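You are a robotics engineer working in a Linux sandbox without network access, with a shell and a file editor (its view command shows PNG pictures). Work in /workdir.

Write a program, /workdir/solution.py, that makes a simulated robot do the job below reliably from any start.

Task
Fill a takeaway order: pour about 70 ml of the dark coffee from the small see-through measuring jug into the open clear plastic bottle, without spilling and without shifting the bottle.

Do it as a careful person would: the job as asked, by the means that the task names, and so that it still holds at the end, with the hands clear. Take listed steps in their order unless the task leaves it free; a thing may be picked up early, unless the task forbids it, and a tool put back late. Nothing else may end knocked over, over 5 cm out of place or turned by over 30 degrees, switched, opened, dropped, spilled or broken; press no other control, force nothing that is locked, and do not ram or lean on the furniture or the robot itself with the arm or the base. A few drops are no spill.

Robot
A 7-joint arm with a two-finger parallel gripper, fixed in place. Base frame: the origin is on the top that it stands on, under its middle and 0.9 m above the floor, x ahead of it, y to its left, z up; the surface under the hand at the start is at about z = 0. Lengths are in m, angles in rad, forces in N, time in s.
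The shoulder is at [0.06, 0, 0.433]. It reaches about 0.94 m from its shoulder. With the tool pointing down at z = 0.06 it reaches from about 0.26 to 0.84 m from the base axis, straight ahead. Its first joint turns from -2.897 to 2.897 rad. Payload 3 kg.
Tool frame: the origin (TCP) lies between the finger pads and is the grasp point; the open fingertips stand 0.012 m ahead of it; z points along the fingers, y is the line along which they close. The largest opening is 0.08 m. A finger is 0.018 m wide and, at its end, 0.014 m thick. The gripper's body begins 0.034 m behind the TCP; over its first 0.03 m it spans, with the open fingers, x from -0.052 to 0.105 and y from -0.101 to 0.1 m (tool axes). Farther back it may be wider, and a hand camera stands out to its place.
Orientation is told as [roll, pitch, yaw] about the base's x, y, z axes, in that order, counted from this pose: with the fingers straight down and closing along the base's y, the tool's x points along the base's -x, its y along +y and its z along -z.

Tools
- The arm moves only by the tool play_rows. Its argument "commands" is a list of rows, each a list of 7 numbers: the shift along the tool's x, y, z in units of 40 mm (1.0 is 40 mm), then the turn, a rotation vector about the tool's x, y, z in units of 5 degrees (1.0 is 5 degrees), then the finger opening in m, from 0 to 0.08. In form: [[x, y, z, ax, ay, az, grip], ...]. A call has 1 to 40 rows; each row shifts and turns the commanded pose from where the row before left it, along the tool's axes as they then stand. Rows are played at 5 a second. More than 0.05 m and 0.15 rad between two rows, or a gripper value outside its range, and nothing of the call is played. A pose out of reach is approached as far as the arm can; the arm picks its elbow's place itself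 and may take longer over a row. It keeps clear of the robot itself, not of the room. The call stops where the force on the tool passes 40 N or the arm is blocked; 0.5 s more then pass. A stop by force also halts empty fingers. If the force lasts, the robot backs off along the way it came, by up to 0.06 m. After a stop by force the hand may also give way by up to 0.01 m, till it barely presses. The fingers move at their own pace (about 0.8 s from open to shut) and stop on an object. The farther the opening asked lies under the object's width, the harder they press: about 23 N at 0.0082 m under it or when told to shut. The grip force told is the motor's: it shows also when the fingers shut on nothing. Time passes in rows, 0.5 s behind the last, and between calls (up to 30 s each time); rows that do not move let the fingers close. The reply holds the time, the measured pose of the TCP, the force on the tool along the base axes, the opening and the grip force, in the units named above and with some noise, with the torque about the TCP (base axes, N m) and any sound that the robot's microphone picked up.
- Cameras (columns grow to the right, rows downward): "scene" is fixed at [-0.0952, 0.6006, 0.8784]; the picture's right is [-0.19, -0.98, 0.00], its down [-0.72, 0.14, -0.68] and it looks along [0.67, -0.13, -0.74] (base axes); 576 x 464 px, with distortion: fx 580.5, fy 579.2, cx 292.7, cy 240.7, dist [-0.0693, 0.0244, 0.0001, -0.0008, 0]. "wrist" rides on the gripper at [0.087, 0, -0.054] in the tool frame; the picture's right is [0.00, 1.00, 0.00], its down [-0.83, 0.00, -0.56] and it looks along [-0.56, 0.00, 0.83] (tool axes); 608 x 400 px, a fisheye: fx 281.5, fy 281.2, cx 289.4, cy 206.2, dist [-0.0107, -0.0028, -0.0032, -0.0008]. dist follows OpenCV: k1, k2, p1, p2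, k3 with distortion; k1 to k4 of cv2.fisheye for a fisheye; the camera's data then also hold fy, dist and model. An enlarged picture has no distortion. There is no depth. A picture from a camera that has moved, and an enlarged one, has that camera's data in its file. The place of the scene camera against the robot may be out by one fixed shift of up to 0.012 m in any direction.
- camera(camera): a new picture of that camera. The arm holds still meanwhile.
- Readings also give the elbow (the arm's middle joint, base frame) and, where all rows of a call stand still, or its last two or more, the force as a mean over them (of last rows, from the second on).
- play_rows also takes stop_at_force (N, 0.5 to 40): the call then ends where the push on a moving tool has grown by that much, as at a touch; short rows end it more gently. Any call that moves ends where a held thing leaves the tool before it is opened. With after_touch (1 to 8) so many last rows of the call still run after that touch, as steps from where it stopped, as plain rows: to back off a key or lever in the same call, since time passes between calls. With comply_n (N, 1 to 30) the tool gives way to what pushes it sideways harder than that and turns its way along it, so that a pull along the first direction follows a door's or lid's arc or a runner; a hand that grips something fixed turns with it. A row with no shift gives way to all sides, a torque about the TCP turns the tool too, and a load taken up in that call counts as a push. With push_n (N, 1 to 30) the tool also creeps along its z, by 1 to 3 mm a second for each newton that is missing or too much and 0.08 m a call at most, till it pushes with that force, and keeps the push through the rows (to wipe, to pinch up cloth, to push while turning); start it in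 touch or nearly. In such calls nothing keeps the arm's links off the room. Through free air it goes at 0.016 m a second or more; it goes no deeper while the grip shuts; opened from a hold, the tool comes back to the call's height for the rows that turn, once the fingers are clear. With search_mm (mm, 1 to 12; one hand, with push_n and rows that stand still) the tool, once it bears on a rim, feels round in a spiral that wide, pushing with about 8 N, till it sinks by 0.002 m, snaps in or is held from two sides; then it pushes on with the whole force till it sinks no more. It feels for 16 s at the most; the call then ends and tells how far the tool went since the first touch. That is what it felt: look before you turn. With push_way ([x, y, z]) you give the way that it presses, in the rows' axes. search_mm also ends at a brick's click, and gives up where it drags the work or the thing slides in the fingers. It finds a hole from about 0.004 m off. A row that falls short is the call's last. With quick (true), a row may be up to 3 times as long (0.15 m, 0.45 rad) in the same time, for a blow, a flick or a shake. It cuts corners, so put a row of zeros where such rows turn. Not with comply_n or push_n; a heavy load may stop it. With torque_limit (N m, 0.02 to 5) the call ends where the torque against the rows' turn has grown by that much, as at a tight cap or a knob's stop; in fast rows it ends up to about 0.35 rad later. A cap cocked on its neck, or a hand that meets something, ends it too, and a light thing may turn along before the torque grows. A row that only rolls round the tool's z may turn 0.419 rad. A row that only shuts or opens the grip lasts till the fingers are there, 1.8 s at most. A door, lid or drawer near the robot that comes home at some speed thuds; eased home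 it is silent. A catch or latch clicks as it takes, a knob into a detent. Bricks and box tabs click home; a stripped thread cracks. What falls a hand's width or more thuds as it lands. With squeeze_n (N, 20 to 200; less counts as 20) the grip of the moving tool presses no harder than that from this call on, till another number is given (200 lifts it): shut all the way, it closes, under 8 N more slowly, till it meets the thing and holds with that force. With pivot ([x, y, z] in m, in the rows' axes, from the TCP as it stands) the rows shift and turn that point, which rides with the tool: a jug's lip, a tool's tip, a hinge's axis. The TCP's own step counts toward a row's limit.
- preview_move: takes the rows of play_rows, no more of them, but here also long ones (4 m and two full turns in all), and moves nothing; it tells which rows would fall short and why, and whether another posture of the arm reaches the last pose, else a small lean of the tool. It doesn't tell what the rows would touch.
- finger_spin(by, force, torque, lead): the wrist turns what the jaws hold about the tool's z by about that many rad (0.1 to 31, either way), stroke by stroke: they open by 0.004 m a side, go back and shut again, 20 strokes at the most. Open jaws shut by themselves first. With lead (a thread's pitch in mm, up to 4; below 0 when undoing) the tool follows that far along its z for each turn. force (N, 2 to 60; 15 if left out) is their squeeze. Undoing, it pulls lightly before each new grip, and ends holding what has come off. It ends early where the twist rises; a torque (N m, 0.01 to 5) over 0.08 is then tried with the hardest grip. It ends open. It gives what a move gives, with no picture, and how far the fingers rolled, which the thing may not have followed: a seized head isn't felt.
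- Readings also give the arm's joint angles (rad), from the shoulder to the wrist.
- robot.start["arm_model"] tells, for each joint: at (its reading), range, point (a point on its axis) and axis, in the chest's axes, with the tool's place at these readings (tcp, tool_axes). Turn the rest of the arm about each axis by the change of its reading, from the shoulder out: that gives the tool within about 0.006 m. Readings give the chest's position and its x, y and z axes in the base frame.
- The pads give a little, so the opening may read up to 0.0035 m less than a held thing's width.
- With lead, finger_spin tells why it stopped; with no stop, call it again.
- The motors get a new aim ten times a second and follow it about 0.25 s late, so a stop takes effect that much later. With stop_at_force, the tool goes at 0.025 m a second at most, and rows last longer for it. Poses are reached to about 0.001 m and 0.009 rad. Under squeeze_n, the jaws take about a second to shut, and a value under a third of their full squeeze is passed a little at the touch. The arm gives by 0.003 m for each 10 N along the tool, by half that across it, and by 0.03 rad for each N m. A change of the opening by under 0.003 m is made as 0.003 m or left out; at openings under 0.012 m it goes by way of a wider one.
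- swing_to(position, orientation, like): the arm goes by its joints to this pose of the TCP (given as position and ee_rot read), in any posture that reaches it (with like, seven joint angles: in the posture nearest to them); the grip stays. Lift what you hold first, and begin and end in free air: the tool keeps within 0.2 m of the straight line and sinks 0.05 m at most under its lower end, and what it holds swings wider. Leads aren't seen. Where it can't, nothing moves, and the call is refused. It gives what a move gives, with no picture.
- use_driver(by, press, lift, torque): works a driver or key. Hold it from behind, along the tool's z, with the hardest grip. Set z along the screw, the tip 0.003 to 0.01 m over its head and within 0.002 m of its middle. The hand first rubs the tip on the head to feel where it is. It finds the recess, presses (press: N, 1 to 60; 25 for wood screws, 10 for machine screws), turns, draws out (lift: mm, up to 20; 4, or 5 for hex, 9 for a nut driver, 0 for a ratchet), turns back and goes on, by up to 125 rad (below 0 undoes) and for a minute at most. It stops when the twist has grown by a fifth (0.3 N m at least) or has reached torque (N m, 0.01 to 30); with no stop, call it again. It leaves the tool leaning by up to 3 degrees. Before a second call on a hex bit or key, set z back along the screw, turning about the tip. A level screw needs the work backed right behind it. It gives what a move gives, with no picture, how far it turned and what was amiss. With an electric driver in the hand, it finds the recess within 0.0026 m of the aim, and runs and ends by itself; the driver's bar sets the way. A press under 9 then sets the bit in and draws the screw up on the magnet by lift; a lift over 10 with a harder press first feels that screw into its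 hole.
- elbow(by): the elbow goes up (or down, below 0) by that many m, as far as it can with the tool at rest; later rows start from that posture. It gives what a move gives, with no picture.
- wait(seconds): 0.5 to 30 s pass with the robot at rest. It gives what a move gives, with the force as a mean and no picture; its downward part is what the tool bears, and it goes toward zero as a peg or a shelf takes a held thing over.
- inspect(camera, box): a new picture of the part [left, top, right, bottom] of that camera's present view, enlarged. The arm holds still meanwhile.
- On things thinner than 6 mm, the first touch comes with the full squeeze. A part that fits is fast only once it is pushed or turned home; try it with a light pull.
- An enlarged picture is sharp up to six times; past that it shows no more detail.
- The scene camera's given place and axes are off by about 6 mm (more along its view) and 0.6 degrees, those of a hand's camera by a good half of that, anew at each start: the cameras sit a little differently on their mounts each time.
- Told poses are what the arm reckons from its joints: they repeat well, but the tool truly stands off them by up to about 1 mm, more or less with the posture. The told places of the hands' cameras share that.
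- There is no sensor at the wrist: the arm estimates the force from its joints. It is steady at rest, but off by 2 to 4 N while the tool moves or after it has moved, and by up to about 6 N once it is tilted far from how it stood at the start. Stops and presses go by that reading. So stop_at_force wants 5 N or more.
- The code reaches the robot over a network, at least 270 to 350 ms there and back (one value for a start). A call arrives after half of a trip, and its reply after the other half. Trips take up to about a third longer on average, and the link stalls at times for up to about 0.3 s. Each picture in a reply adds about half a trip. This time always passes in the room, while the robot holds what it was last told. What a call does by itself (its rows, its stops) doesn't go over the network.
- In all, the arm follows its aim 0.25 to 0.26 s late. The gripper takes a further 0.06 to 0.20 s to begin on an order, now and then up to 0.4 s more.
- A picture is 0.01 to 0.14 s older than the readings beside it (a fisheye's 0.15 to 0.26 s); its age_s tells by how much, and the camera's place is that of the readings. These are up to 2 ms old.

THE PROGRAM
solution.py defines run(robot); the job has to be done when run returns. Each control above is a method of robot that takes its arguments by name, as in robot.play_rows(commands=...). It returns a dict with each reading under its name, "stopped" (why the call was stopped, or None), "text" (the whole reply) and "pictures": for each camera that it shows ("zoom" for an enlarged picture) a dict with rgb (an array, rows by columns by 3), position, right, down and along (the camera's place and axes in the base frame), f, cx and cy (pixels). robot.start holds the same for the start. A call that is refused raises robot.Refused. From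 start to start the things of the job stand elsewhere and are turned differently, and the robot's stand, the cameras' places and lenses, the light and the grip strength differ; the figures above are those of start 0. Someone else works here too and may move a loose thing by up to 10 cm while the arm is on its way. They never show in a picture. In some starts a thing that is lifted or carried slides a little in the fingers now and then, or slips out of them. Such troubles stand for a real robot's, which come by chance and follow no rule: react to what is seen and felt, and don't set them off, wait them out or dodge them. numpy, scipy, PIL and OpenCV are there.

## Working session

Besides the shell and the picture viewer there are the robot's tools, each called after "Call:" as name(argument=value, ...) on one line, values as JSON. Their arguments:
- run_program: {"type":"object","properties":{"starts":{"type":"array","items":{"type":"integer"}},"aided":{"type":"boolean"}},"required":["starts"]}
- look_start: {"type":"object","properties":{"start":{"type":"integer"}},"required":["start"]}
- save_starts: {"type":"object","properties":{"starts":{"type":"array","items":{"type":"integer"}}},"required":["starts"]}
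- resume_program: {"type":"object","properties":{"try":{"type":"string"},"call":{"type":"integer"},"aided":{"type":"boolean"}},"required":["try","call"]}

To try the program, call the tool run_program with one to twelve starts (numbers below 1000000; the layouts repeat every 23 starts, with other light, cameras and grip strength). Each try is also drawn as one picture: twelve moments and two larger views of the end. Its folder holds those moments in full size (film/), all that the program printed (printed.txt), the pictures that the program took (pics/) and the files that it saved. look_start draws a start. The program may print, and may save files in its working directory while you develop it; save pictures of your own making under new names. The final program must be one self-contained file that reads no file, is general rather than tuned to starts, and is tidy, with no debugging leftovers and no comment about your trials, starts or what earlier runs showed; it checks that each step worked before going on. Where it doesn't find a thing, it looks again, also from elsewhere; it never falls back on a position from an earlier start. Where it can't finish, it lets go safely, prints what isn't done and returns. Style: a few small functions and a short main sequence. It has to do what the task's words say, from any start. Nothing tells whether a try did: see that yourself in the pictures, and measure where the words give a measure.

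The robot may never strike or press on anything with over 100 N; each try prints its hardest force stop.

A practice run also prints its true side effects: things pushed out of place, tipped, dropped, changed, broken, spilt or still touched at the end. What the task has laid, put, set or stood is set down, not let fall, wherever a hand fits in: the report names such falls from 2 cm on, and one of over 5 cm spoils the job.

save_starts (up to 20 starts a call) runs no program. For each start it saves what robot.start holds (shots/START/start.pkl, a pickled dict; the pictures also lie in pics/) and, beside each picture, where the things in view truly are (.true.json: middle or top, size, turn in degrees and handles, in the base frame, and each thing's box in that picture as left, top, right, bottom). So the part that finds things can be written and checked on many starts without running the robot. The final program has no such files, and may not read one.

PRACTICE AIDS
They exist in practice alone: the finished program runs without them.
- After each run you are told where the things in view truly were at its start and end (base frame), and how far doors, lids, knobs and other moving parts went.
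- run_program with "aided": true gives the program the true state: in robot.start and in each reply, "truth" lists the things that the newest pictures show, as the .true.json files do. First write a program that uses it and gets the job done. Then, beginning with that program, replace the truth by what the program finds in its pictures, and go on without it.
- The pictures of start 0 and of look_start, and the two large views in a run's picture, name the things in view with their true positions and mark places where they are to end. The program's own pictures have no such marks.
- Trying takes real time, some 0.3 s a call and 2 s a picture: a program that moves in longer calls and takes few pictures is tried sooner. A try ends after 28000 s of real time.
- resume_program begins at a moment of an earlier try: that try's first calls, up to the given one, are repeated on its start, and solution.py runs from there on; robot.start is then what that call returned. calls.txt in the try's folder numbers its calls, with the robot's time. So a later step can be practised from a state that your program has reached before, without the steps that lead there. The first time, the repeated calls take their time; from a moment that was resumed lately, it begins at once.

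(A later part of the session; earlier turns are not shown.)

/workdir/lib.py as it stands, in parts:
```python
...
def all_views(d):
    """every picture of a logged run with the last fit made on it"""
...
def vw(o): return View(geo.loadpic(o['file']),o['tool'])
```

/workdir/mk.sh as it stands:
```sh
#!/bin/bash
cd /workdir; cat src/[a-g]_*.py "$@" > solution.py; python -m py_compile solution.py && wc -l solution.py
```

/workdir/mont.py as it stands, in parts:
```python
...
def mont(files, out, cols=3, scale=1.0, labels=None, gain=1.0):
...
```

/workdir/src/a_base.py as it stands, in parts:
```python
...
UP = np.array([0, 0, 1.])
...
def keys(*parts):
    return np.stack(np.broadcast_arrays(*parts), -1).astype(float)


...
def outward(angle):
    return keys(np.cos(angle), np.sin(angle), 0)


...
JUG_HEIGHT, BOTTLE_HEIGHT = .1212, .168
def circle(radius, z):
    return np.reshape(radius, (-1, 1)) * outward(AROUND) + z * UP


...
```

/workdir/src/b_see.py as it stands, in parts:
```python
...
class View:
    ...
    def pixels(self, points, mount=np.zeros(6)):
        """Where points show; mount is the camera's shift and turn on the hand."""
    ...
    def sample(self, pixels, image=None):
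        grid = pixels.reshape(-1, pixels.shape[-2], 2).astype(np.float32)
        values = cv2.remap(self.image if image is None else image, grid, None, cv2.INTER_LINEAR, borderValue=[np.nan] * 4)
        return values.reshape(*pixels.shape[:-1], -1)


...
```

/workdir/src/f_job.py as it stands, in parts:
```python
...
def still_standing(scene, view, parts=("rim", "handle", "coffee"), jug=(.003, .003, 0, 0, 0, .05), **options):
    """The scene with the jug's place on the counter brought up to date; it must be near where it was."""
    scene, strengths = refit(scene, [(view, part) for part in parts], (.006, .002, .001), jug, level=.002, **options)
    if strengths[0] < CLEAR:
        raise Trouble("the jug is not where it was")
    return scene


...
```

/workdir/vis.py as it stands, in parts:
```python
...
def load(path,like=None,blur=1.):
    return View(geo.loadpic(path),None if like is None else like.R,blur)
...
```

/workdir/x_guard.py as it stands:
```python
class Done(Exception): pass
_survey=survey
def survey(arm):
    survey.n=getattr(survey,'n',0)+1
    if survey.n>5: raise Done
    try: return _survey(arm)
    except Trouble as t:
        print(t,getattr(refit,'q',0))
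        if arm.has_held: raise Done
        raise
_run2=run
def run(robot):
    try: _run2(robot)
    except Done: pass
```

```bash
cd /workdir && cat src/c_room.py src/d_plan.py
```

```text
# ---------------------------------------------------------------- what stands around

CELL = .01
MAST = np.array([-.17, .16])         # the upright of the robot's own stand


def sort_pixels(view, counter_colour):
    """Marks each pixel as bare counter or floor, wall, or some solid thing; and as reddish."""
    colour = np.log(view.blurred(1.5) + 3) - counter_colour
    grey, yellow, red = colour.mean(2), colour[..., 1] - colour[..., 2], colour[..., 0] - colour[..., 1]
    busy = cv2.blur(np.hypot(cv2.Sobel(grey, -1, 1, 0), cv2.Sobel(grey, -1, 0, 1)) / 8, (5, 5)) > .03
    wall = (yellow > .3) & (red > .04) & (red < .27)
    patch, _ = ndi.label(~busy & (grey > -.9) & (yellow <= .3))
    size = np.bincount(patch.ravel())
    wide_and_light = (size > 3000) & (np.bincount(patch.ravel(), grey.ravel()) > -.3 * size)
    bare = ndi.binary_dilation(wide_and_light[patch] & (patch > 0), iterations=3) & ~wall
    return np.dstack([bare, wall, ~bare & ~wall, red > .27]).astype(np.float32)


def vote(view, scene, cells, counter_colour):
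    """The marks that a view gives each cell. Jug and bottle count as bare, and hide what is behind them."""
    marks = sort_pixels(view, counter_colour)
    depth = np.where(np.isnan(view.image[..., 0]), 0, 9).astype(np.float32)
    jug = np.r_[circle(.042, 0), circle(.052, .125), circle(.013, .021) + PINCH, circle(.013, -.069) + PINCH]
    bottle = np.r_[circle(.036, 0), circle(.036, .12), circle(.026, .17)]
    for points in (apply(scene.jug, jug), bottle + scene.bottle):
        hull = cv2.fillConvexPoly(np.zeros_like(depth), cv2.convexHull(view.pixels(points).astype(np.int32)), 1) > 0
        marks[hull], depth[hull] = (1, 0, 0, 0), np.minimum(depth[hull], norm(points - view.place, axis=1).max() + .03)
    pixels = view.pixels(cells)
    return np.where(view.sample(pixels, depth) > norm(cells - view.place, axis=-1)[..., None], view.sample(pixels, marks), 0)


def behind_wall(places, wallness):
    """The places beyond the straight line that best parts wall from counter."""
    lines = []
    for direction in outward(np.arange(360) * DEG):
        sums, depth = np.histogram(places @ direction, np.arange(-2, 2, .004), weights=wallness)
        beyond = np.cumsum(sums[::-1])[::-1]
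        lines.append((beyond.max(), depth[beyond.argmax()], direction))
    weight, depth, direction = max(lines, key=lambda line: line[0])
    return (places @ direction > depth) & (weight > 50)


class Room:
    """Distances to the furniture. Space is carved free where the views show bare counter or wall behind it."""

    def __init__(self, scene, views):
        centres = scene.jug[:3, 3], scene.bottle
        near = np.concatenate([circle(radius, 0) + centre for centre in centres for radius in (.08, .11)])
        colour = np.nanmedian(np.concatenate([view.sample(view.pixels(near)) for view in views]), 0)
        self.corner = np.mean(centres, 0) - [.6, .6, 0]
        cells = self.corner + CELL * np.moveaxis(np.mgrid[:120, :120, :46], 0, -1)
        votes = sum(vote(view, scene, cells, np.log(np.exp(colour) - 9)) for view in views)
        bare, wall, solid, red = np.moveaxis(votes, -1, 0)
        seen = bare + wall + solid
        solid = ndi.maximum_filter1d((solid > .7 * seen) & (seen > 1.5), 3, axis=2)
        height = np.cumprod(solid | (seen <= 1.5), axis=2)[..., :41].sum(2) * solid[..., 0]
        glass_lids = (((red > seen - .7) & (seen > 3.5)) * np.arange(1, 47)).max(2)
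        nearest_seen = ndi.distance_transform_edt(seen[..., 0] <= 1.5, return_indices=True)[1]
        self.height = ndi.grey_closing(np.maximum(height[tuple(nearest_seen)], ndi.maximum_filter(glass_lids, 3)), 5)
        self.height[behind_wall(cells[:, :, 0], ((wall - bare) / np.maximum(seen, 1))[..., 0])] = 90
        self.distance = CELL * (ndi.distance_transform_edt(np.arange(90) >= self.height[..., None]) - .5)

    def gap(self, points):
        cells = np.moveaxis((points - self.corner) / CELL, -1, 0)
        return np.minimum(ndi.map_coordinates(self.distance, cells, order=1, mode="nearest"),
                          norm(points[..., :2] - MAST, axis=-1) - .04)


def bottle_gap(points, bottle):
    side, z = norm((points - bottle)[..., :2], axis=-1), points[..., 2]
    return np.min([np.hypot(np.maximum(side - radius, 0), np.maximum(z - top, 0))
                   for radius, top in ((.03, .125), (.02, BOTTLE_HEIGHT))], 0)


# ---------------------------------------------------------------- planning

# Spheres (x, y, z, radius) that cover the hand, in the tool's frame, and the jug, in its own;
# and those (distance from the wrist, radius) that cover the forearm.
HAND = np.array([[0, y, -.064, .034] for y in (-.072, -.025, .025, .072)] + [
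    [0, 0, -.01, .025], [-.028, 0, -.085, .026], [.087, 0, -.056, .026], [.06, 0, -.1, .02],
    [0, 0, -.13, .06], [0, 0, -.2, .055], [0, 0, -.26, .05]])
JUG = np.array([[0, 0, .03, .04], [0, 0, .09, .046]])
FOREARM = np.array([[0, .085], [.1, .1], [.2, .08], [.35, .08]])
ARM_RADII = np.r_[HAND[:, 3], FOREARM[:, 1]]

# Tool keys in the jug's frame: in line on the handle's bend, or from one side on its upright.
GRIPS = np.array([(*PINCH, 0, -lean * DEG) for lean in (0, 10, 20, 32, 45, 55, 65)] + [
    (-.069, 0, .087, side * DEG, -lean * DEG) for side in (-52, -28, 28, 52) for lean in (35, 50, 65)])
LEAST_MARGIN, AMPLE_MARGIN = .002, .03
STEEPEST = 83 * DEG
HOVER = .015                         # height at which the hold is checked after lifting and before setting down
RANDOM = np.random.default_rng(0)


class Chain:
    """The arm's kinematics, for many postures at once."""

    def __init__(self, start):
        model, chest = start["arm_model"], np.array(start["chest position"])
        self.rest, self.range = np.array(model["at"]), np.array(model["range"]).T
        self.points, self.axes = model["point"] + chest, np.array(model["axis"])
        self.tool = frame(model["tcp"] + chest, Rotation.from_matrix(np.transpose(model["tool_axes"])).as_matrix())

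    def place(self, joints):
        """The tool's pose, and each joint's point and axis."""
        T, points, axes = np.tile(np.eye(4), (len(joints), 1, 1)), [], []
        for angle, point, axis in zip((joints - self.rest).T, self.points, self.axes):
            points.append(T[:, :3, :3] @ point + T[:, :3, 3])
            axes.append(T[:, :3, :3] @ axis)
            R = turn(np.outer(angle, axis))
            T = T @ frame(point - R @ point, R)
        return T @ self.tool, np.stack(points, 1), np.stack(axes, 1)

    def follow(self, joints, goal, rounds=2):
        """The posture nearby that puts the tool at the goal."""
        for _ in range(rounds):
            T, points, axes = self.place(joints)
            miss = np.hstack([(goal - T)[:, :3, 3], rotvec((goal @ inv(T))[:, :3, :3])])
            J = np.dstack([np.cross(axes, T[:, None, :3, 3] - points), axes])
            step = J @ np.linalg.solve(J.swapaxes(1, 2) @ J + 1e-4 * np.eye(6), miss[..., None])
            joints = np.clip(joints + step[..., 0].clip(-.3, .3), *self.range)
        return joints

    def spheres(self, joints, hold):
        """The tool's pose, and the centres of the hand's, the forearm's and the held jug's spheres."""
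        T, points, axes = self.place(joints)
        forearm = points[:, 5:6] - FOREARM[:, :1] * axes[:, 4:5]
        return T, np.hstack([apply(T, HAND[:, :3]), forearm]), apply(T @ inv(hold), JUG[:, :3])

    def clear_of_sight(self, joints, hold, camera, bottle):
        """How far arm and jug keep from the camera's line of sight to the bottle's neck."""
        neck = bottle + NECK.mean(0)
        way = (camera - neck) / norm(camera - neck)
        centres = np.hstack(self.spheres(joints, hold)[1:]) - neck
        aside = centres - np.maximum(centres @ way, 0)[..., None] * way
        return (norm(aside, axis=-1) - np.r_[ARM_RADII, JUG[:, 3]]).min(1)


def perched(angle):
    """The posture, folded and high, in which the hand looks outward over the counter."""
    return np.array([angle, -.28, 0, 2.19, 0, 1.23, 0])


def way_in(jug, grip, rise):
    """Tool keys high over the handle, just before it, and on it."""
    on = jug + grip
    on[..., :3] = (pose(jug) @ pose(grip))[..., :3, 3]
    before = on.copy()
    before[..., :3] += .04 * pose(on)[..., :3, 2]
    return np.array([before + keys(0, 0, rise, 0, 0), before, on])


def lip_of(jug, lift=0):
    return jug + keys(LIP[0] * np.cos(jug[..., 3]), LIP[0] * np.sin(jug[..., 3]), LIP[2] + lift, 0, 0)


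def pouring(bottle, yaw, tilt):
    """Key of the lip on its way to the bottle's mouth: the more tilt, the nearer and lower."""
    stages = np.array([0, 45, 60, 70]) * DEG
    short, over = np.interp(tilt, stages, [.06, .012, .004, .003]), np.interp(tilt, stages, [.05, .03, .015, .012])
    return keys(bottle[0] - short * np.cos(yaw), bottle[1] - short * np.sin(yaw), BOTTLE_HEIGHT + over, yaw, tilt)


@dataclass
class Plan:
    score: float
    origin: np.ndarray       # key of the jug
    grip: np.ndarray
    rise: float
    posture: np.ndarray      # joints at the start of the way in
    carry: np.ndarray        # keys of the lip, from just over the counter to the bottle or to the goal
    goal: np.ndarray         # key of the jug where it is to be stood; None for pouring


class Planner:
    """Tries thousands of random grips, postures and ways, and keeps those with the most room."""

    def __init__(self, chain, camera, room, scene):
        self.chain, self.camera, self.room, self.bottle = chain, camera, room, scene.bottle
        self.rest = perched(bearing(scene.jug[:3, 3]))

    def margin(self, joints, floor=0, goal=None, hold=np.eye(4), slack=None):
        """How clear postures are of things, joint limits and full stretch, if they reach the goal."""
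        T, arm, jug = self.chain.spheres(joints, hold)
        gaps = np.min([self.room.gap(arm), bottle_gap(arm, self.bottle), arm[..., 2] - floor], 0)
        bends = np.c_[joints - self.chain.range[0], self.chain.range[1] - joints, joints[:, 3] - .55, 2.6 - joints[:, 5]]
        margins = [gaps - ARM_RADII, .12 * bends - .005]
        if goal is not None:
            margins.append(.06 - 20 * abs(T - goal)[:, :3].max(2))
        if slack is not None:
            margins.append(np.minimum(self.room.gap(jug), bottle_gap(jug, self.bottle) + slack) - JUG[:, 3])
        return np.hstack(margins).min(1)

    def swing(self, joints, margin):
        """The margins left after going by the joints between the perch and these postures."""
        for posture in np.linspace(joints, self.rest, 14)[:-2]:
            live = margin > LEAST_MARGIN
            if live.any():
                margin[live] = np.minimum(margin[live], self.margin(posture[live], floor=BOTTLE_HEIGHT))
        return margin

    def rehearse(self, joints, margin, path, hold=None, slack=None):
        """The postures and margins left after following keys of the tool, or with a hold, of the jug's lip."""
        for key in path:
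            i = np.flatnonzero(margin > LEAST_MARGIN)
            if len(i):
                offset = DOWN if hold is None else hold[i]
                goal = pose(key[i]) @ (offset if hold is None else frame(-LIP) @ offset)
                after = self.chain.follow(joints[i], goal)
                smooth = .06 - .15 * abs(after - joints[i]).max(1)
                joints[i], margin[i] = after, np.min([margin[i], smooth, self.margin(after, 0, goal, offset, slack)], 0)
        return joints, margin

    def plans(self, origins, goal=None, picks=4000, ways=10000):
        """Plans, best first, to take the jug from one of the origins and to pour, or stand it at the goal."""
        uniform = RANDOM.uniform
        origin, grip = RANDOM.choice(np.atleast_2d(origins), picks), RANDOM.choice(GRIPS, picks)
        rise, swivel = uniform(.08, .22, picks), uniform(-1.4, 1.4, picks)
        way = way_in(origin, grip, rise)
        seeds = keys(self.rest[0] - swivel, .3, swivel, 1.6, uniform(-2.8, 2.8, picks), 1.23, uniform(-3.6, 2, picks))
        posture = self.chain.follow(seeds, pose(way[0]) @ DOWN, 25)
        margin = self.swing(posture, np.full(picks, AMPLE_MARGIN))
        joints, margin = self.rehearse(posture.copy(), margin, between(way, [6, 2]))
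        if margin.max() <= LEAST_MARGIN:
            return []
        i = RANDOM.choice(np.flatnonzero(margin > LEAST_MARGIN), ways)
        origin, grip, rise, posture, joints, margin = (a[i] for a in (origin, grip, rise, posture, joints, margin))

        yaw, lift, hold = origin[:, 3] + uniform(-4, 4, ways), .02 + .18 * uniform(0, 1, ways) ** 2, pose(grip) @ DOWN
        if goal is None:
            last = pouring(self.bottle, yaw, uniform(0, 35, ways) * DEG)
            across = keys(*pouring(self.bottle, yaw, 0).T[:2], LIP[2] + lift, yaw, uniform(0, 1, ways) * last[:, 4])
        else:
            stood = keys(*goal[:3], yaw + wrap(goal[3] - yaw), 0)
            across, last = lip_of(stood, lift), lip_of(stood, HOVER)
        detour = uniform([-.1, -.1, 0, -.6, 0], [.1, .1, .1, .6, .35], (ways, 5)) * uniform(0, 1, (ways, 1))
        carry = np.array([lip_of(origin, HOVER), lip_of(origin, lift), (lip_of(origin, lift) + across) / 2 + detour, across, last])
        joints, margin = self.rehearse(joints, margin, between(carry, [6, 14, 14, 6]), hold, slack=0)
        cost = .001 * (abs(posture - self.rest).max(1) + abs(joints - posture).max(1) + norm(detour, axis=1))
        cost += .03 * grip[:, 3] ** 2 + .05 * (carry[1:4, :, 2].mean(0) - carry[0, :, 2]) + .004 * carry[2:4, :, 4].sum(0)
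        if goal is None:
            sight = self.chain.clear_of_sight(joints, hold, self.camera, self.bottle)
            cost += .008 * abs(grip[:, 4] + 45 * DEG) + .1 * (.03 - sight.clip(0, .03))
            joints, margin = self.rehearse(joints, margin, pouring(self.bottle, yaw, np.linspace(last[:, 4], STEEPEST, 14)), hold, slack=1)
        else:
            margin = self.swing(*self.rehearse(joints, margin, between(way_in(stood, grip, rise)[::-1], [2, 6])))

        score = margin - cost
        return [Plan(score[k], origin[k], grip[k], rise[k], posture[k], carry[:, k], None if goal is None else stood[k])
                for k in np.argsort(-score) if margin[k] > LEAST_MARGIN]

    def towards_pouring(self, here):
        """The best plan to pour at once; if that is cramped, one to stand the jug where pouring is easier."""
        options = [(plan.score, plan) for plan in self.plans(here)[:1]]
        if not options or options[0][0] < .005:
            spots = here + RANDOM.uniform([-.1, -.1, 0, -np.pi, 0], [.1, .1, 0, np.pi, 0], (2000, 5))
            spots[:, :3] += RANDOM.uniform(0, 1, (2000, 1)) * (self.bottle - here[:3])
            tried = []
            for later in self.plans(spots):
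                if len(tried) < 5 and all(abs(wrap(later.origin[3] - yaw)) > .5 for yaw in tried):
                    tried.append(later.origin[3])
                    options += [(min(plan.score, later.score) - .004, plan) for plan in self.plans(here, later.origin)[:1]]
        return [plan for _, plan in sorted(options, key=lambda option: -option[0])]
```

```bash
cd /workdir && sed -i 's/(.006, .002, .001), jug, level=.002/(.006, .002, .001), jug=jug, level=.002/' src/f_job.py && ./mk.sh x_log.py x_guard.py && cat showlog.py v_n.py && ls runs | tail -5
```

```text
926 solution.py
from lib import *
np.set_printoptions(precision=1,suppress=True,linewidth=200)
def show(d,calls=False,upto=1e9):
    L=pickle.load(open(d+'/log.pkl','rb')); n=0; truth={}; hold0=None; q=None; last=None
    for e in L:
        if e[0]=='call':
            n+=1; r=e[2]
            if n>upto: break
            for t in r.get('truth') or []: truth[t['name']]=t
            if 'position' in r: last=r
            if calls and hold0 is not None and 'position' in r: print('     #%d %s t%.1f p%s F%s w%.4f ff%.0f %s'%(n,e[1],r['time_s'],(np.array(r['position'])*1000).round(),np.array(r['force']),r['grip_width'],r['finger_force'],r['stopped'] or ''))
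        elif e[0]=='plan': hold0=pose(e[1]['grip'])@DOWN; print('PLAN',e[1]['grip'][3:]/DEG,'goal',e[1]['goal'],'lift %.2f'%(e[1]['carry'][1,2]-.121))
        elif e[0]=='fit':
            q=e[3]; sc=Scene(**e[2])
            if e[1]==['neck']: print('     neck q%.2f'%q[0],sc.bottle[:2]*1000)
        elif e[0]=='held':
            E=inv(e[2])@hold0; j=truth.get('measuring jug',{})
            print('#%d t%.1f tilt %.1f/%.1f/%s ml %.1f q%.2f %.2f'%(n,e[4],e[1][4]/DEG,np.arccos(sc.jug[2,2].clip(-1,1))/DEG,j.get('tilt'),e[3],*np.r_[q,0][:2]),E[:3,3]*1000,rotvec(E[:3,:3])/DEG,'w%.1f'%(last['grip_width']*1000),'dJ',((apply(sc.jug,np.array([[-.016,0,.061]]))[0]-j['centre'])*1000).round() if j else '')
if __name__=='__main__': show(sys.argv[1],len(sys.argv)>2,int(sys.argv[2]) if len(sys.argv)>2 else 1e9)
from lib import *
d=sys.argv[1]; ns=[int(a) for a in sys.argv[2:]]; ims=[];lab=[]
for o in all_views(d):
    if o['n'] in ns:
        v=vw(o); im=draw(v,o.get('scene'),parts=('neck',) if o.get('parts')==['neck'] else ('rim','handle','coffee','neck'),k=(1.25 if len(ns)<=4 else 1) if v.fisheye else 500/v.image.shape[0]); ims.append(im); lab.append('#%d ml%.0f %s'%(o['n'],o.get('ml',0),np.round(o.get('q',0),2)))
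mont(ims,'viz/a.png',2 if len(ims)<=4 else 3 if len(ims)<=12 else 4,scale=1 if len(ims)<=4 else .85 if len(ims)<=12 else .66,labels=lab)
019_start70
019_start73
020_start70
021_start70
022_start73
```

Call:
run_program(starts=[73])

```text
start 73: the program ran to its end; ended at 188 s after 112 calls; force stops 0; side effects: none; picture: runs/023_start73/film.png
truly, at the start (base frame, m): measuring jug middle [0.189, 0.581, 0.061], turned 133.0 degrees; takeaway bottle middle [0.443, 0.538, 0.084], turned 73.0 degrees; waffle iron lid middle [0.361, 0.182, 0.227], turned to -0.0 degrees (shut 0.0, open 86.0); waffle heat dial middle [0.182, 0.281, 0.064], turned to 0.0 degrees (shut 0.0, open 210.0)
truly, at the end (base frame, m): measuring jug middle [0.188, 0.58, 0.061], turned 134.0 degrees; takeaway bottle middle [0.443, 0.538, 0.084], turned 73.0 degrees; waffle iron lid middle [0.361, 0.182, 0.227], turned to -0.0 degrees (shut 0.0, open 86.0)
truly, parts that move: waffle iron lid turns from 0 (shut) to 86 (open) degrees: -0 at the start, -0 to -0 on the way, -0 at the end; waffle heat dial turns from 0 (shut) to 210 (open) degrees: 0 at the start, 0 to 0 on the way, 0 at the end; blender speed dial turns from 0 (shut) to 120 (open) degrees: 0 at the start, 0 to 0 on the way, 0 at the end
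t38 pour [  0. -45.] 0.027 ml 125
Poured about 66 ml; the jug is back in its place.
```

```bash
cd /workdir && python showlog.py runs/023_start73 && cat runs/023_start73/calls.txt | tail -70 | cut -c1-120
```

```text
PLAN [  0. -45.] goal None lift 0.02
     neck q0.83 [458.9 534.6]
#37 t60.8 tilt 0.0/0.2/None ml 122.1 q0.74 0.96 [-1.4 -0.2 -0.2] [-0.3 -0.   0.1] w9.7 dJ 
     neck q0.84 [458.9 534.6]
#40 t63.4 tilt 0.0/0.2/None ml 123.7 q0.73 0.96 [-1.6 -0.2 -0.2] [-0.1  0.1  0.1] w9.7 dJ 
     neck q0.85 [458.9 534.6]
#43 t67.6 tilt 5.4/5.0/None ml 125.7 q0.68 0.96 [-2.1 -0.4  0.3] [-0.3  0.2  0. ] w9.7 dJ 
     neck q0.85 [458.9 534.6]
#46 t72.7 tilt 3.6/3.6/None ml 125.3 q0.68 0.95 [-2.1 -0.5  0.6] [-0.5  0.1 -0. ] w9.7 dJ 
     neck q0.85 [458.9 534.6]
#49 t76.5 tilt 8.4/8.7/None ml 126.4 q0.63 0.96 [-2.1 -0.5 -0.3] [-0.3 -0.1 -0. ] w9.7 dJ 
     neck q0.84 [458.9 534.7]
#52 t82.9 tilt 45.0/45.8/None ml 119.8 q0.72 0.94 [-0.8 -0.5 -0.6] [-0.5 -0.8 -0.1] w9.7 dJ 
#54 t87.9 tilt 61.0/60.3/None ml 112.3 q0.73 0.96 [-1.4 -0.4  0. ] [-0.1 -0.2 -0. ] w9.7 dJ 
#56 t91.1 tilt 63.0/63.0/None ml 111.8 q0.74 0.95 [-1.4 -0.1  0.1] [ 0.1 -0.2  0.1] w9.7 dJ 
#58 t94.0 tilt 65.0/64.8/None ml 111.1 q0.74 0.96 [-1.8 -0.2  1.2] [ 0.1  0.2 -0. ] w9.7 dJ 
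#60 t97.0 tilt 67.0/66.7/None ml 104.8 q0.76 0.96 [-2.  -0.1  1. ] [ 0.1  0.6 -0. ] w9.5 dJ 
#62 t100.0 tilt 69.0/68.8/None ml 87.0 q0.76 0.95 [-2.4 -0.2  1.1] [-0.2  0.7 -0.1] w9.5 dJ 
#64 t103.1 tilt 71.0/71.6/None ml 67.8 q0.75 0.95 [-1.6 -0.2  0.5] [ 0.  -0.1 -0.1] w9.5 dJ 
#66 t105.7 tilt 72.0/71.9/None ml 57.8 q0.75 0.96 [-1.5 -0.1  0.2] [ 0.2  0.1 -0. ] w9.5 dJ 
#68 t108.1 tilt 72.7/73.2/None ml 52.8 q0.76 0.96 [-0.7 -0.  -0.2] [ 0.3 -0.6  0. ] w9.5 dJ 
#70 t110.4 tilt 73.4/73.9/None ml 47.6 q0.77 0.95 [-0.9 -0.1 -0.5] [ 0.3 -0.8 -0. ] w9.5 dJ 
#72 t115.4 tilt 45.0/44.9/None ml 55.4 q0.73 0.94 [-1.1 -0.3 -0.3] [-0.1 -0.4 -0.1] w9.5 dJ 
#74 t121.2 tilt 8.4/8.2/None ml 60.3 q0.63 0.96 [-1.5 -0.5  0.3] [-0.2 -0.4 -0.1] w9.5 dJ 
#76 t124.6 tilt 3.6/3.4/None ml 58.3 q0.68 0.96 [-1.7 -0.2 -0.7] [-0.2 -0.  -0.1] w9.5 dJ 
#78 t129.5 tilt 5.4/5.4/None ml 58.0 q0.69 0.96 [-1.7 -0.  -0.4] [-0.  -0.1  0. ] w9.5 dJ 
#80 t133.7 tilt 0.0/0.1/None ml 56.8 q0.73 0.96 [-1.4  0.3  0.2] [-0.2 -0.1  0.1] w9.5 dJ 
#82 t135.9 tilt 0.0/0.3/None ml 57.8 q0.74 0.96 [-1.4  0.  -0.2] [-0.1 -0.2  0. ] w9.5 dJ 
43 67.9 s camera
44 68.5 s inspect
45 72.7 s play_rows
46 73.1 s camera
47 73.7 s inspect
48 76.5 s play_rows
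49 76.8 s camera
50 77.7 s inspect
51 82.9 s play_rows
52 83.3 s camera
53 87.9 s play_rows
54 88.2 s camera
55 91.1 s play_rows
56 91.5 s camera
57 94.0 s play_rows
58 94.4 s camera
59 97.0 s play_rows
60 97.3 s camera
61 100.0 s play_rows
62 100.4 s camera
63 103.1 s play_rows
64 103.4 s camera
65 105.7 s play_rows
66 106.0 s camera
67 108.1 s play_rows
68 108.4 s camera
69 110.4 s play_rows
70 110.8 s camera
71 115.4 s play_rows
72 115.7 s camera
73 121.2 s play_rows
74 121.5 s camera
75 124.6 s play_rows
76 125.0 s camera
77 129.5 s play_rows
78 129.9 s camera
79 133.7 s play_rows
80 134.1 s camera
81 135.9 s play_rows
82 136.3 s camera
83 138.2 s play_rows
84 140.1 s play_rows
85 142.2 s play_rows
86 144.4 s play_rows
87 146.1 s swing_to
88 147.8 s swing_to
89 149.5 s swing_to
90 151.5 s play_rows
91 154.5 s swing_to
92 154.9 s camera
93 157.7 s swing_to
94 158.0 s camera
95 159.9 s swing_to
96 160.3 s camera
97 162.4 s swing_to
98 162.8 s camera
99 164.8 s swing_to
100 165.2 s camera
101 168.0 s swing_to
102 168.3 s camera
103 171.8 s swing_to
104 172.2 s inspect
105 172.7 s inspect
106 178.3 s swing_to
107 178.8 s camera
108 179.3 s inspect
109 181.2 s swing_to
110 181.5 s camera
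111 182.1 s inspect
112 187.6 s swing_to
```

View /workdir/runs/023_start73/film.png

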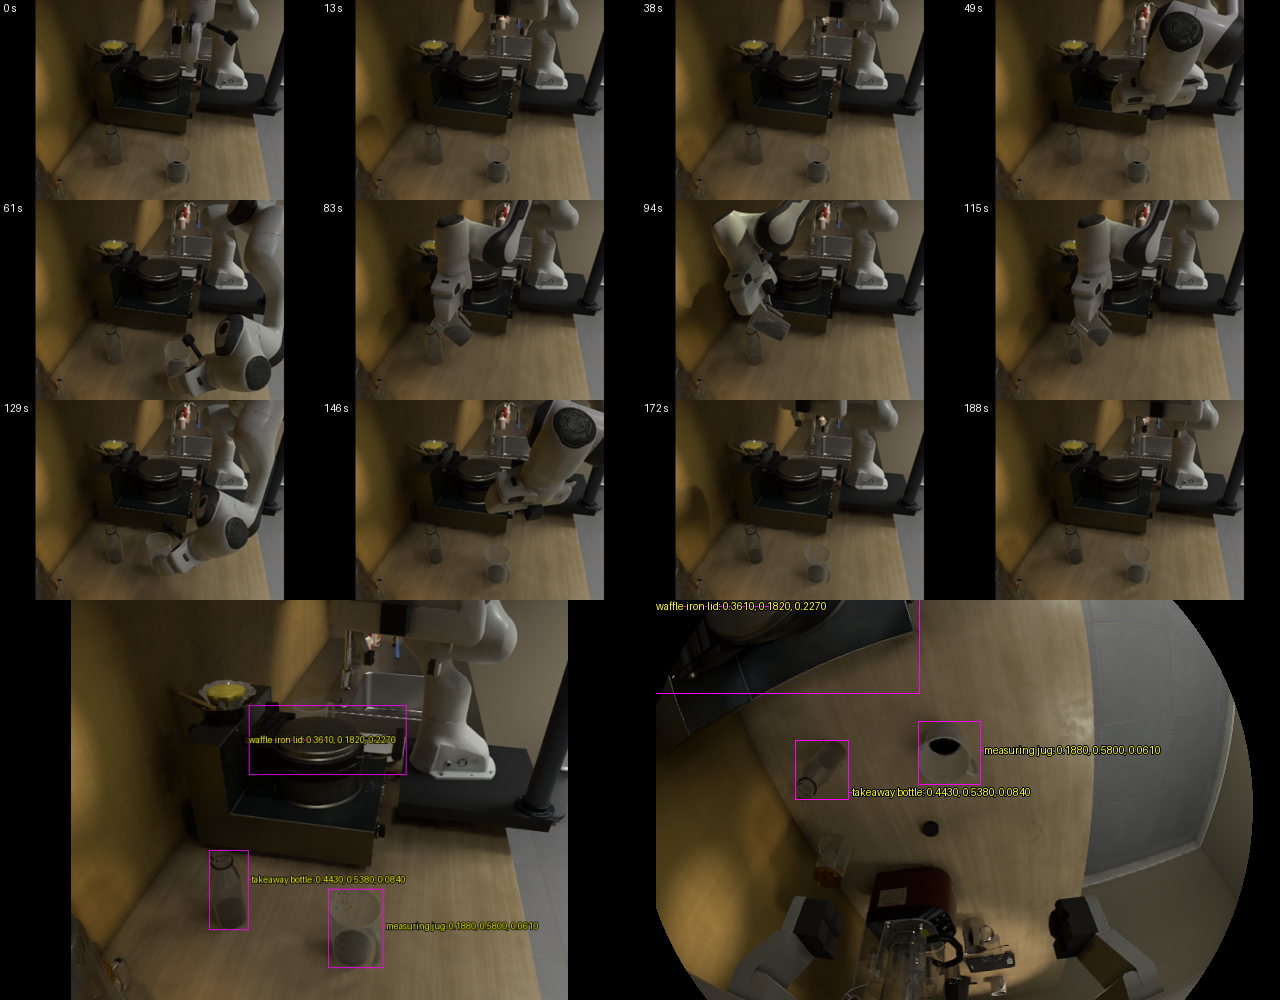

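```bash
cd /workdir && python v_n.py runs/023_start73 52 58 60 62 64 66 68 70 72 && cp viz/a.png viz/b.png && python v_n.py runs/023_start73 104 105 108 111 && cat lib.py && ls runs/023_start73/pics | head -100 | tr '\n' ' '
```

```text
import pickle,time,sys,glob,json,os
import geo; from mont import mont; from trueroom import true_things,true_height
for f in sorted(glob.glob('/workdir/src/[a-f]_*.py')): exec(compile(open(f).read(),f,'exec'))
np.set_printoptions(precision=3,suppress=True,linewidth=150)
CAMAX=np.array([[0,1,0],[-.826,0,-.564],[-.564,0,.826]]).T; CAM=np.array([.087,0,-.054])
def loadv(path,like=None):
    pic=geo.loadpic(path)
    if like is None:
        R=Rotation.from_matrix(np.array([pic['right'],pic['down'],pic['along']]).T@CAMAX.T).as_matrix()
        return View(pic,frame(pic['position']-R@CAM,R))
    return View(pic,like.tool)
def loadrun(d):
    out={}; last=None
    for f in sorted(glob.glob(d+'/pics/*.png')):
        n=f.split('/')[-1][:-4]
        if 'wrist' in n: last=out[n]=loadv(f)
        elif 'zoom' in n: out[n]=loadv(f,last)
    return out
def draw(v,sc=None,parts=('rim','handle','coffee','neck'),k=1.,gain=.6):
    im=cv2.resize((255*(v.pic['rgb']/255.)**gain).astype(np.uint8) if hasattr(v,'pic') else (255*(v.picture['rgb']/255.)**gain).astype(np.uint8),None,fx=k,fy=k)
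    if sc is not None:
      for c,col in zip(parts,[(255,0,0),(0,255,0),(0,160,255),(255,0,255)]):
        for u in (v.pixels(sc.outline(c)[0],sc.mount)+.5)*k-.5:
            if 0<=u[0]<im.shape[1]-1 and 0<=u[1]<im.shape[0]-1: im[int(round(u[1])),int(round(u[0]))]=col
    return im
RUNS={int(d.split('start')[1]):d for d in sorted(glob.glob('/workdir/runs/01[2-4]_start*'))}
def yaw_of(T): return np.arctan2(T[1,0],T[0,0])
def held_views(d):
    """(view, scene, q) for each wrist picture after the plan"""
    L=pickle.load(open(d+'/log.pkl','rb')); files=sorted(f for f in glob.glob(d+'/pics/*.png') if '000_' not in f); out=[]; k=-1; planned=False; truth=None
    for e in L:
        if e[0]=='call':
            if 'position' in e[2]: tool=frame(e[2]['position'],Rotation.from_euler('xyz',e[2]['ee_rot']).as_matrix()@LEVEL)
            if e[1] in('camera','inspect'):
                k+=1; out.append(dict(file=files[k],tool=tool,planned=planned,truth={t['name']:t for t in e[2].get('truth') or []}))
        elif e[0]=='fit': out[-1].update(scene=Scene(**e[2]),q=e[3],ml=e[4])
        elif e[0]=='plan': planned=True
    for o in out: o['view']=View(geo.loadpic(o['file']),o['tool'])
    return out
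def all_views(d):
    """every picture of a logged run with the last fit made on it"""
    L=pickle.load(open(d+'/log.pkl','rb')); files=sorted(f for f in glob.glob(d+'/pics/*.png') if '000_' not in f); out=[]; k=-1; n=0; tool=None; held=False
    for e in L:
        if e[0]=='call':
            n+=1
            if 'position' in e[2]: tool=frame(e[2]['position'],Rotation.from_euler('xyz',e[2]['ee_rot']).as_matrix()@LEVEL)
            if e[1] in('camera','inspect'):
                k+=1; out.append(dict(n=n,file=files[k] if k<len(files) else None,tool=tool,truth={t['name']:t for t in e[2].get('truth') or []}))
        elif e[0]=='fit': out[-1].update(scene=Scene(**e[2]),q=e[3],ml=e[4],parts=e[1])
        elif e[0]=='held': out[-1].update(key=e[1],hold=e[2],t=e[4])
    return out
def vw(o): return View(geo.loadpic(o['file']),o['tool'])
000_scene.json 000_scene.png 000_wrist.json 000_wrist.png 003_wrist.json 003_wrist.png 006_wrist.json 006_wrist.png 008_wrist.json 008_wrist.png 010_wrist.json 010_wrist.png 013_wrist.json 013_wrist.png 016_wrist.json 016_wrist.png 018_zoom.json 018_zoom.png 019_zoom.json 019_zoom.png 022_wrist.json 022_wrist.png 023_zoom.json 023_zoom.png 025_wrist.json 025_wrist.png 026_zoom.json 026_zoom.png 029_zoom.json 029_zoom.png 037_zoom.json 037_zoom.png 039_wrist.json 039_wrist.png 043_wrist.json 043_wrist.png 046_wrist.json 046_wrist.png 047_zoom.json 047_zoom.png 049_wrist.json 049_wrist.png 050_zoom.json 050_zoom.png 053_wrist.json 053_wrist.png 054_zoom.json 054_zoom.png 057_wrist.json 057_wrist.png 058_zoom.json 058_zoom.png 060_wrist.json 060_wrist.png 061_zoom.json 061_zoom.png 064_wrist.json 064_wrist.png 066_wrist.json 066_wrist.png 069_wrist.json 069_wrist.png 072_wrist.json 072_wrist.png 074_wrist.json 074_wrist.png 077_wrist.json 077_wrist.png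 079_wrist.json 079_wrist.png 082_wrist.json 082_wrist.png 084_wrist.json 084_wrist.png 086_wrist.json 086_wrist.png 089_wrist.json 089_wrist.png 091_wrist.json 091_wrist.png 094_wrist.json 094_wrist.png 097_wrist.json 097_wrist.png 099_wrist.json 099_wrist.png 101_wrist.json 101_wrist.png 114_wrist.json 114_wrist.png 116_wrist.json 116_wrist.png 118_wrist.json 118_wrist.png 120_wrist.json 120_wrist.png 123_wrist.json 123_wrist.png 125_wrist.json 125_wrist.png 
```

View /workdir/viz/b.png

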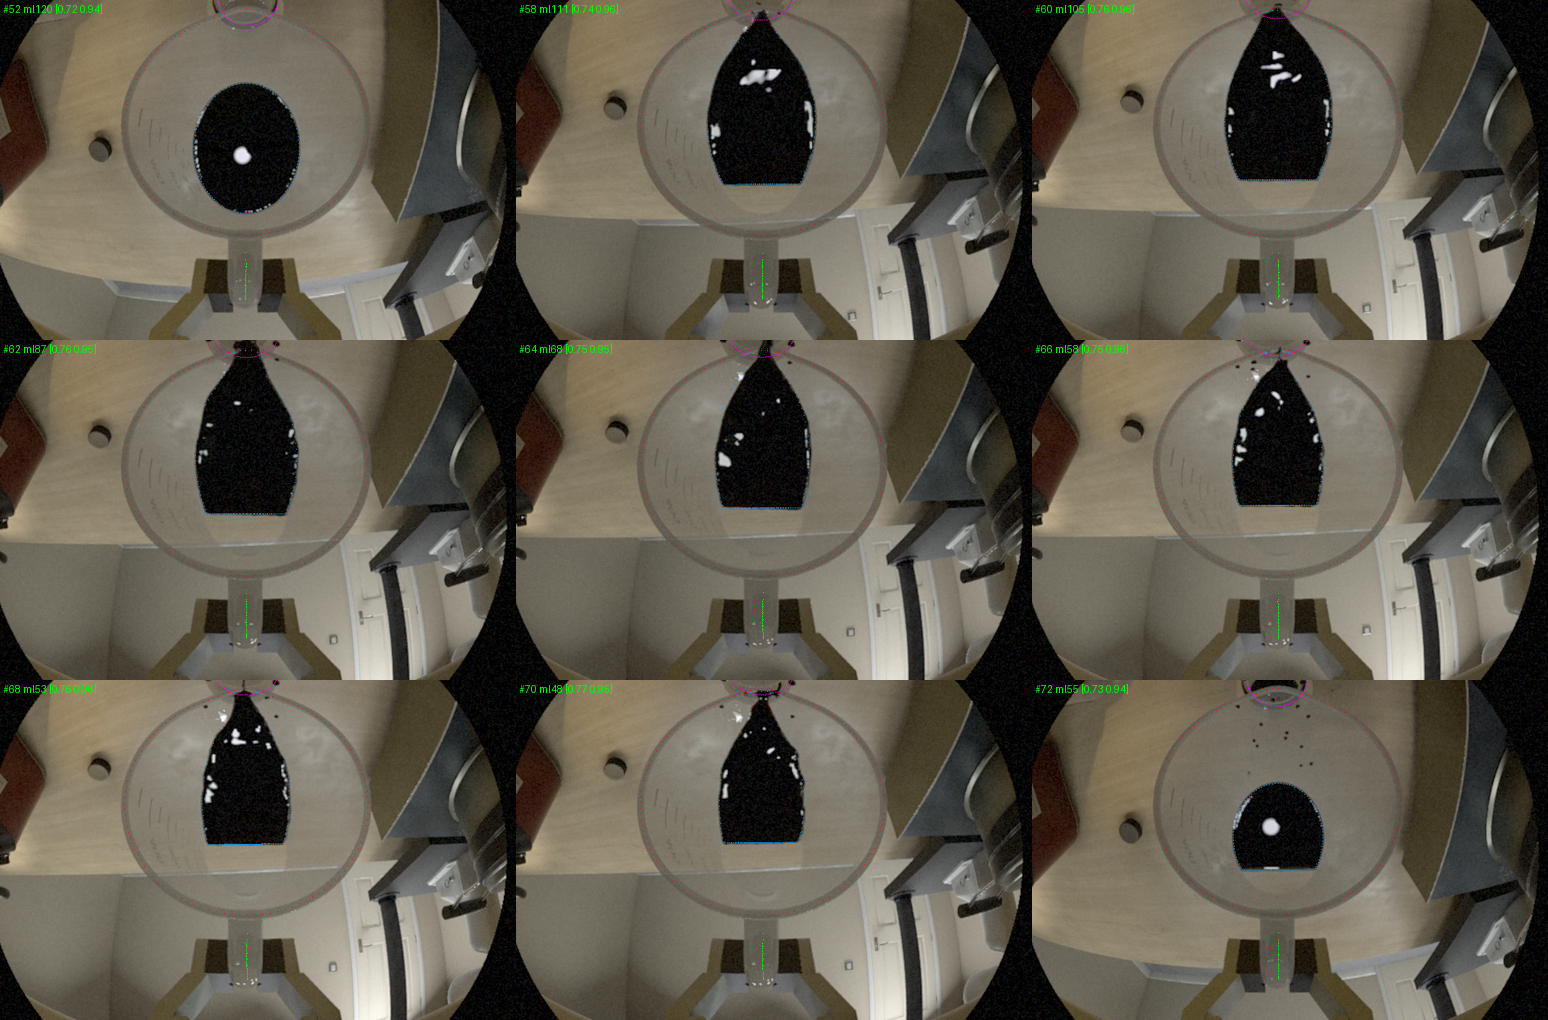

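View /workdir/viz/a.png

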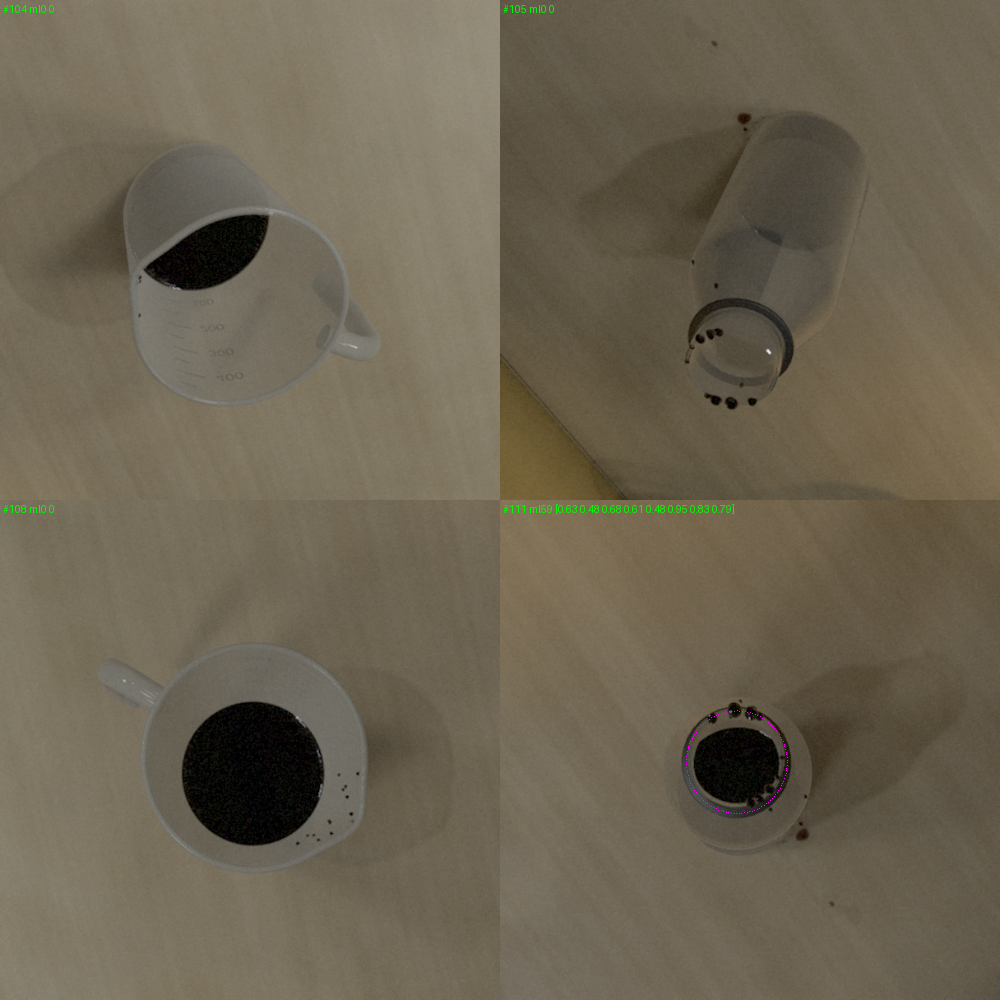

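```bash
cd /workdir && cat > v_bot.py <<'E'
from lib import *
def bottle_pics(d):
    L=pickle.load(open(d+'/log.pkl','rb')); V=all_views(d)
    held=[o for o in V if 'key' in o]
    k=max(held,key=lambda o:o['key'][4])['key'] if held else np.zeros(5)
    last=[o for o in V if len(o.get('parts',[]))==8]
    o=last[-1]; sc=o['scene']; i=V.index(o)
    zs=[p for p in V[:i+1] if 'zoom' in p['file']][-4:]
    return sc,k,zs,last[0]['scene']
def level_in_bottle(v,sc):
    # near-side wall, brightness against height
    a=np.arctan2(*(v.place-sc.bottle)[1::-1])+np.linspace(-.7,.7,21); z=np.arange(-.005,.07,.0005)
    P=sc.bottle+keys(.03*np.cos(a),.03*np.sin(a),z[:,None])
    return z,np.nanmean(v.sample(v.pixels(P,sc.mount)),1)
if __name__=='__main__':
    ims=[];lab=[]
    for d in sys.argv[1:]:
        sc,k,zs,s0=bottle_pics(d)
        for o,half in ((zs[1],.1),(zs[3],.06)):
            v=vw(o); im=(255*(v.picture['rgb']/255.)**.55).astype(np.uint8).copy()
            top=sc.bottle+BOTTLE_HEIGHT*UP
            p=v.pixels(np.array([top-.04*outward(k[3]),top-.022*outward(k[3])]),sc.mount).astype(int); cv2.arrowedLine(im,tuple(map(int,p[0])),tuple(map(int,p[1])),(255,0,0),1)
            if half>.08:
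                a=np.arctan2(*(v.place-sc.bottle)[1::-1])
                for ml in (0,60,70,80):
                    for s in (-1.2,1.2):
                        u=v.pixels(sc.bottle+keys(.03*np.cos(a+s),.03*np.sin(a+s),.004+ml/2620),sc.mount); cv2.circle(im,tuple(map(int,u)),1,(0,255,0) if ml==70 else (255,255,0),-1)
            c=v.pixels(sc.bottle+(.09 if half>.08 else .14)*UP,sc.mount); r=int(v.picture['f']*half/norm(v.place-top))
            ims.append(cv2.resize(cv2.getRectSubPix(im,(2*r,2*r),tuple(map(float,c))),(480,480))); lab.append('%s %.0f->%.0f'%(d[5:],s0.ml,sc.ml))
    mont(ims,'viz/a.png',4 if len(ims)>2 else 2,scale=1 if len(ims)<=8 else .8,labels=lab)
E
python v_bot.py runs/023_start73; python - <<'E'
from PIL import Image
print(Image.open('/workdir/runs/023_start73/pics/125_wrist.png').size)
E
ls runs/023_start73 runs/023_start73/pics | tail -22
```

```text
(608, 400)
116_wrist.json
116_wrist.png
118_wrist.json
118_wrist.png
120_wrist.json
120_wrist.png
123_wrist.json
123_wrist.png
125_wrist.json
125_wrist.png
128_zoom.json
128_zoom.png
129_zoom.json
129_zoom.png
131_wrist.json
131_wrist.png
132_zoom.json
132_zoom.png
135_wrist.json
135_wrist.png
136_zoom.json
136_zoom.png
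```

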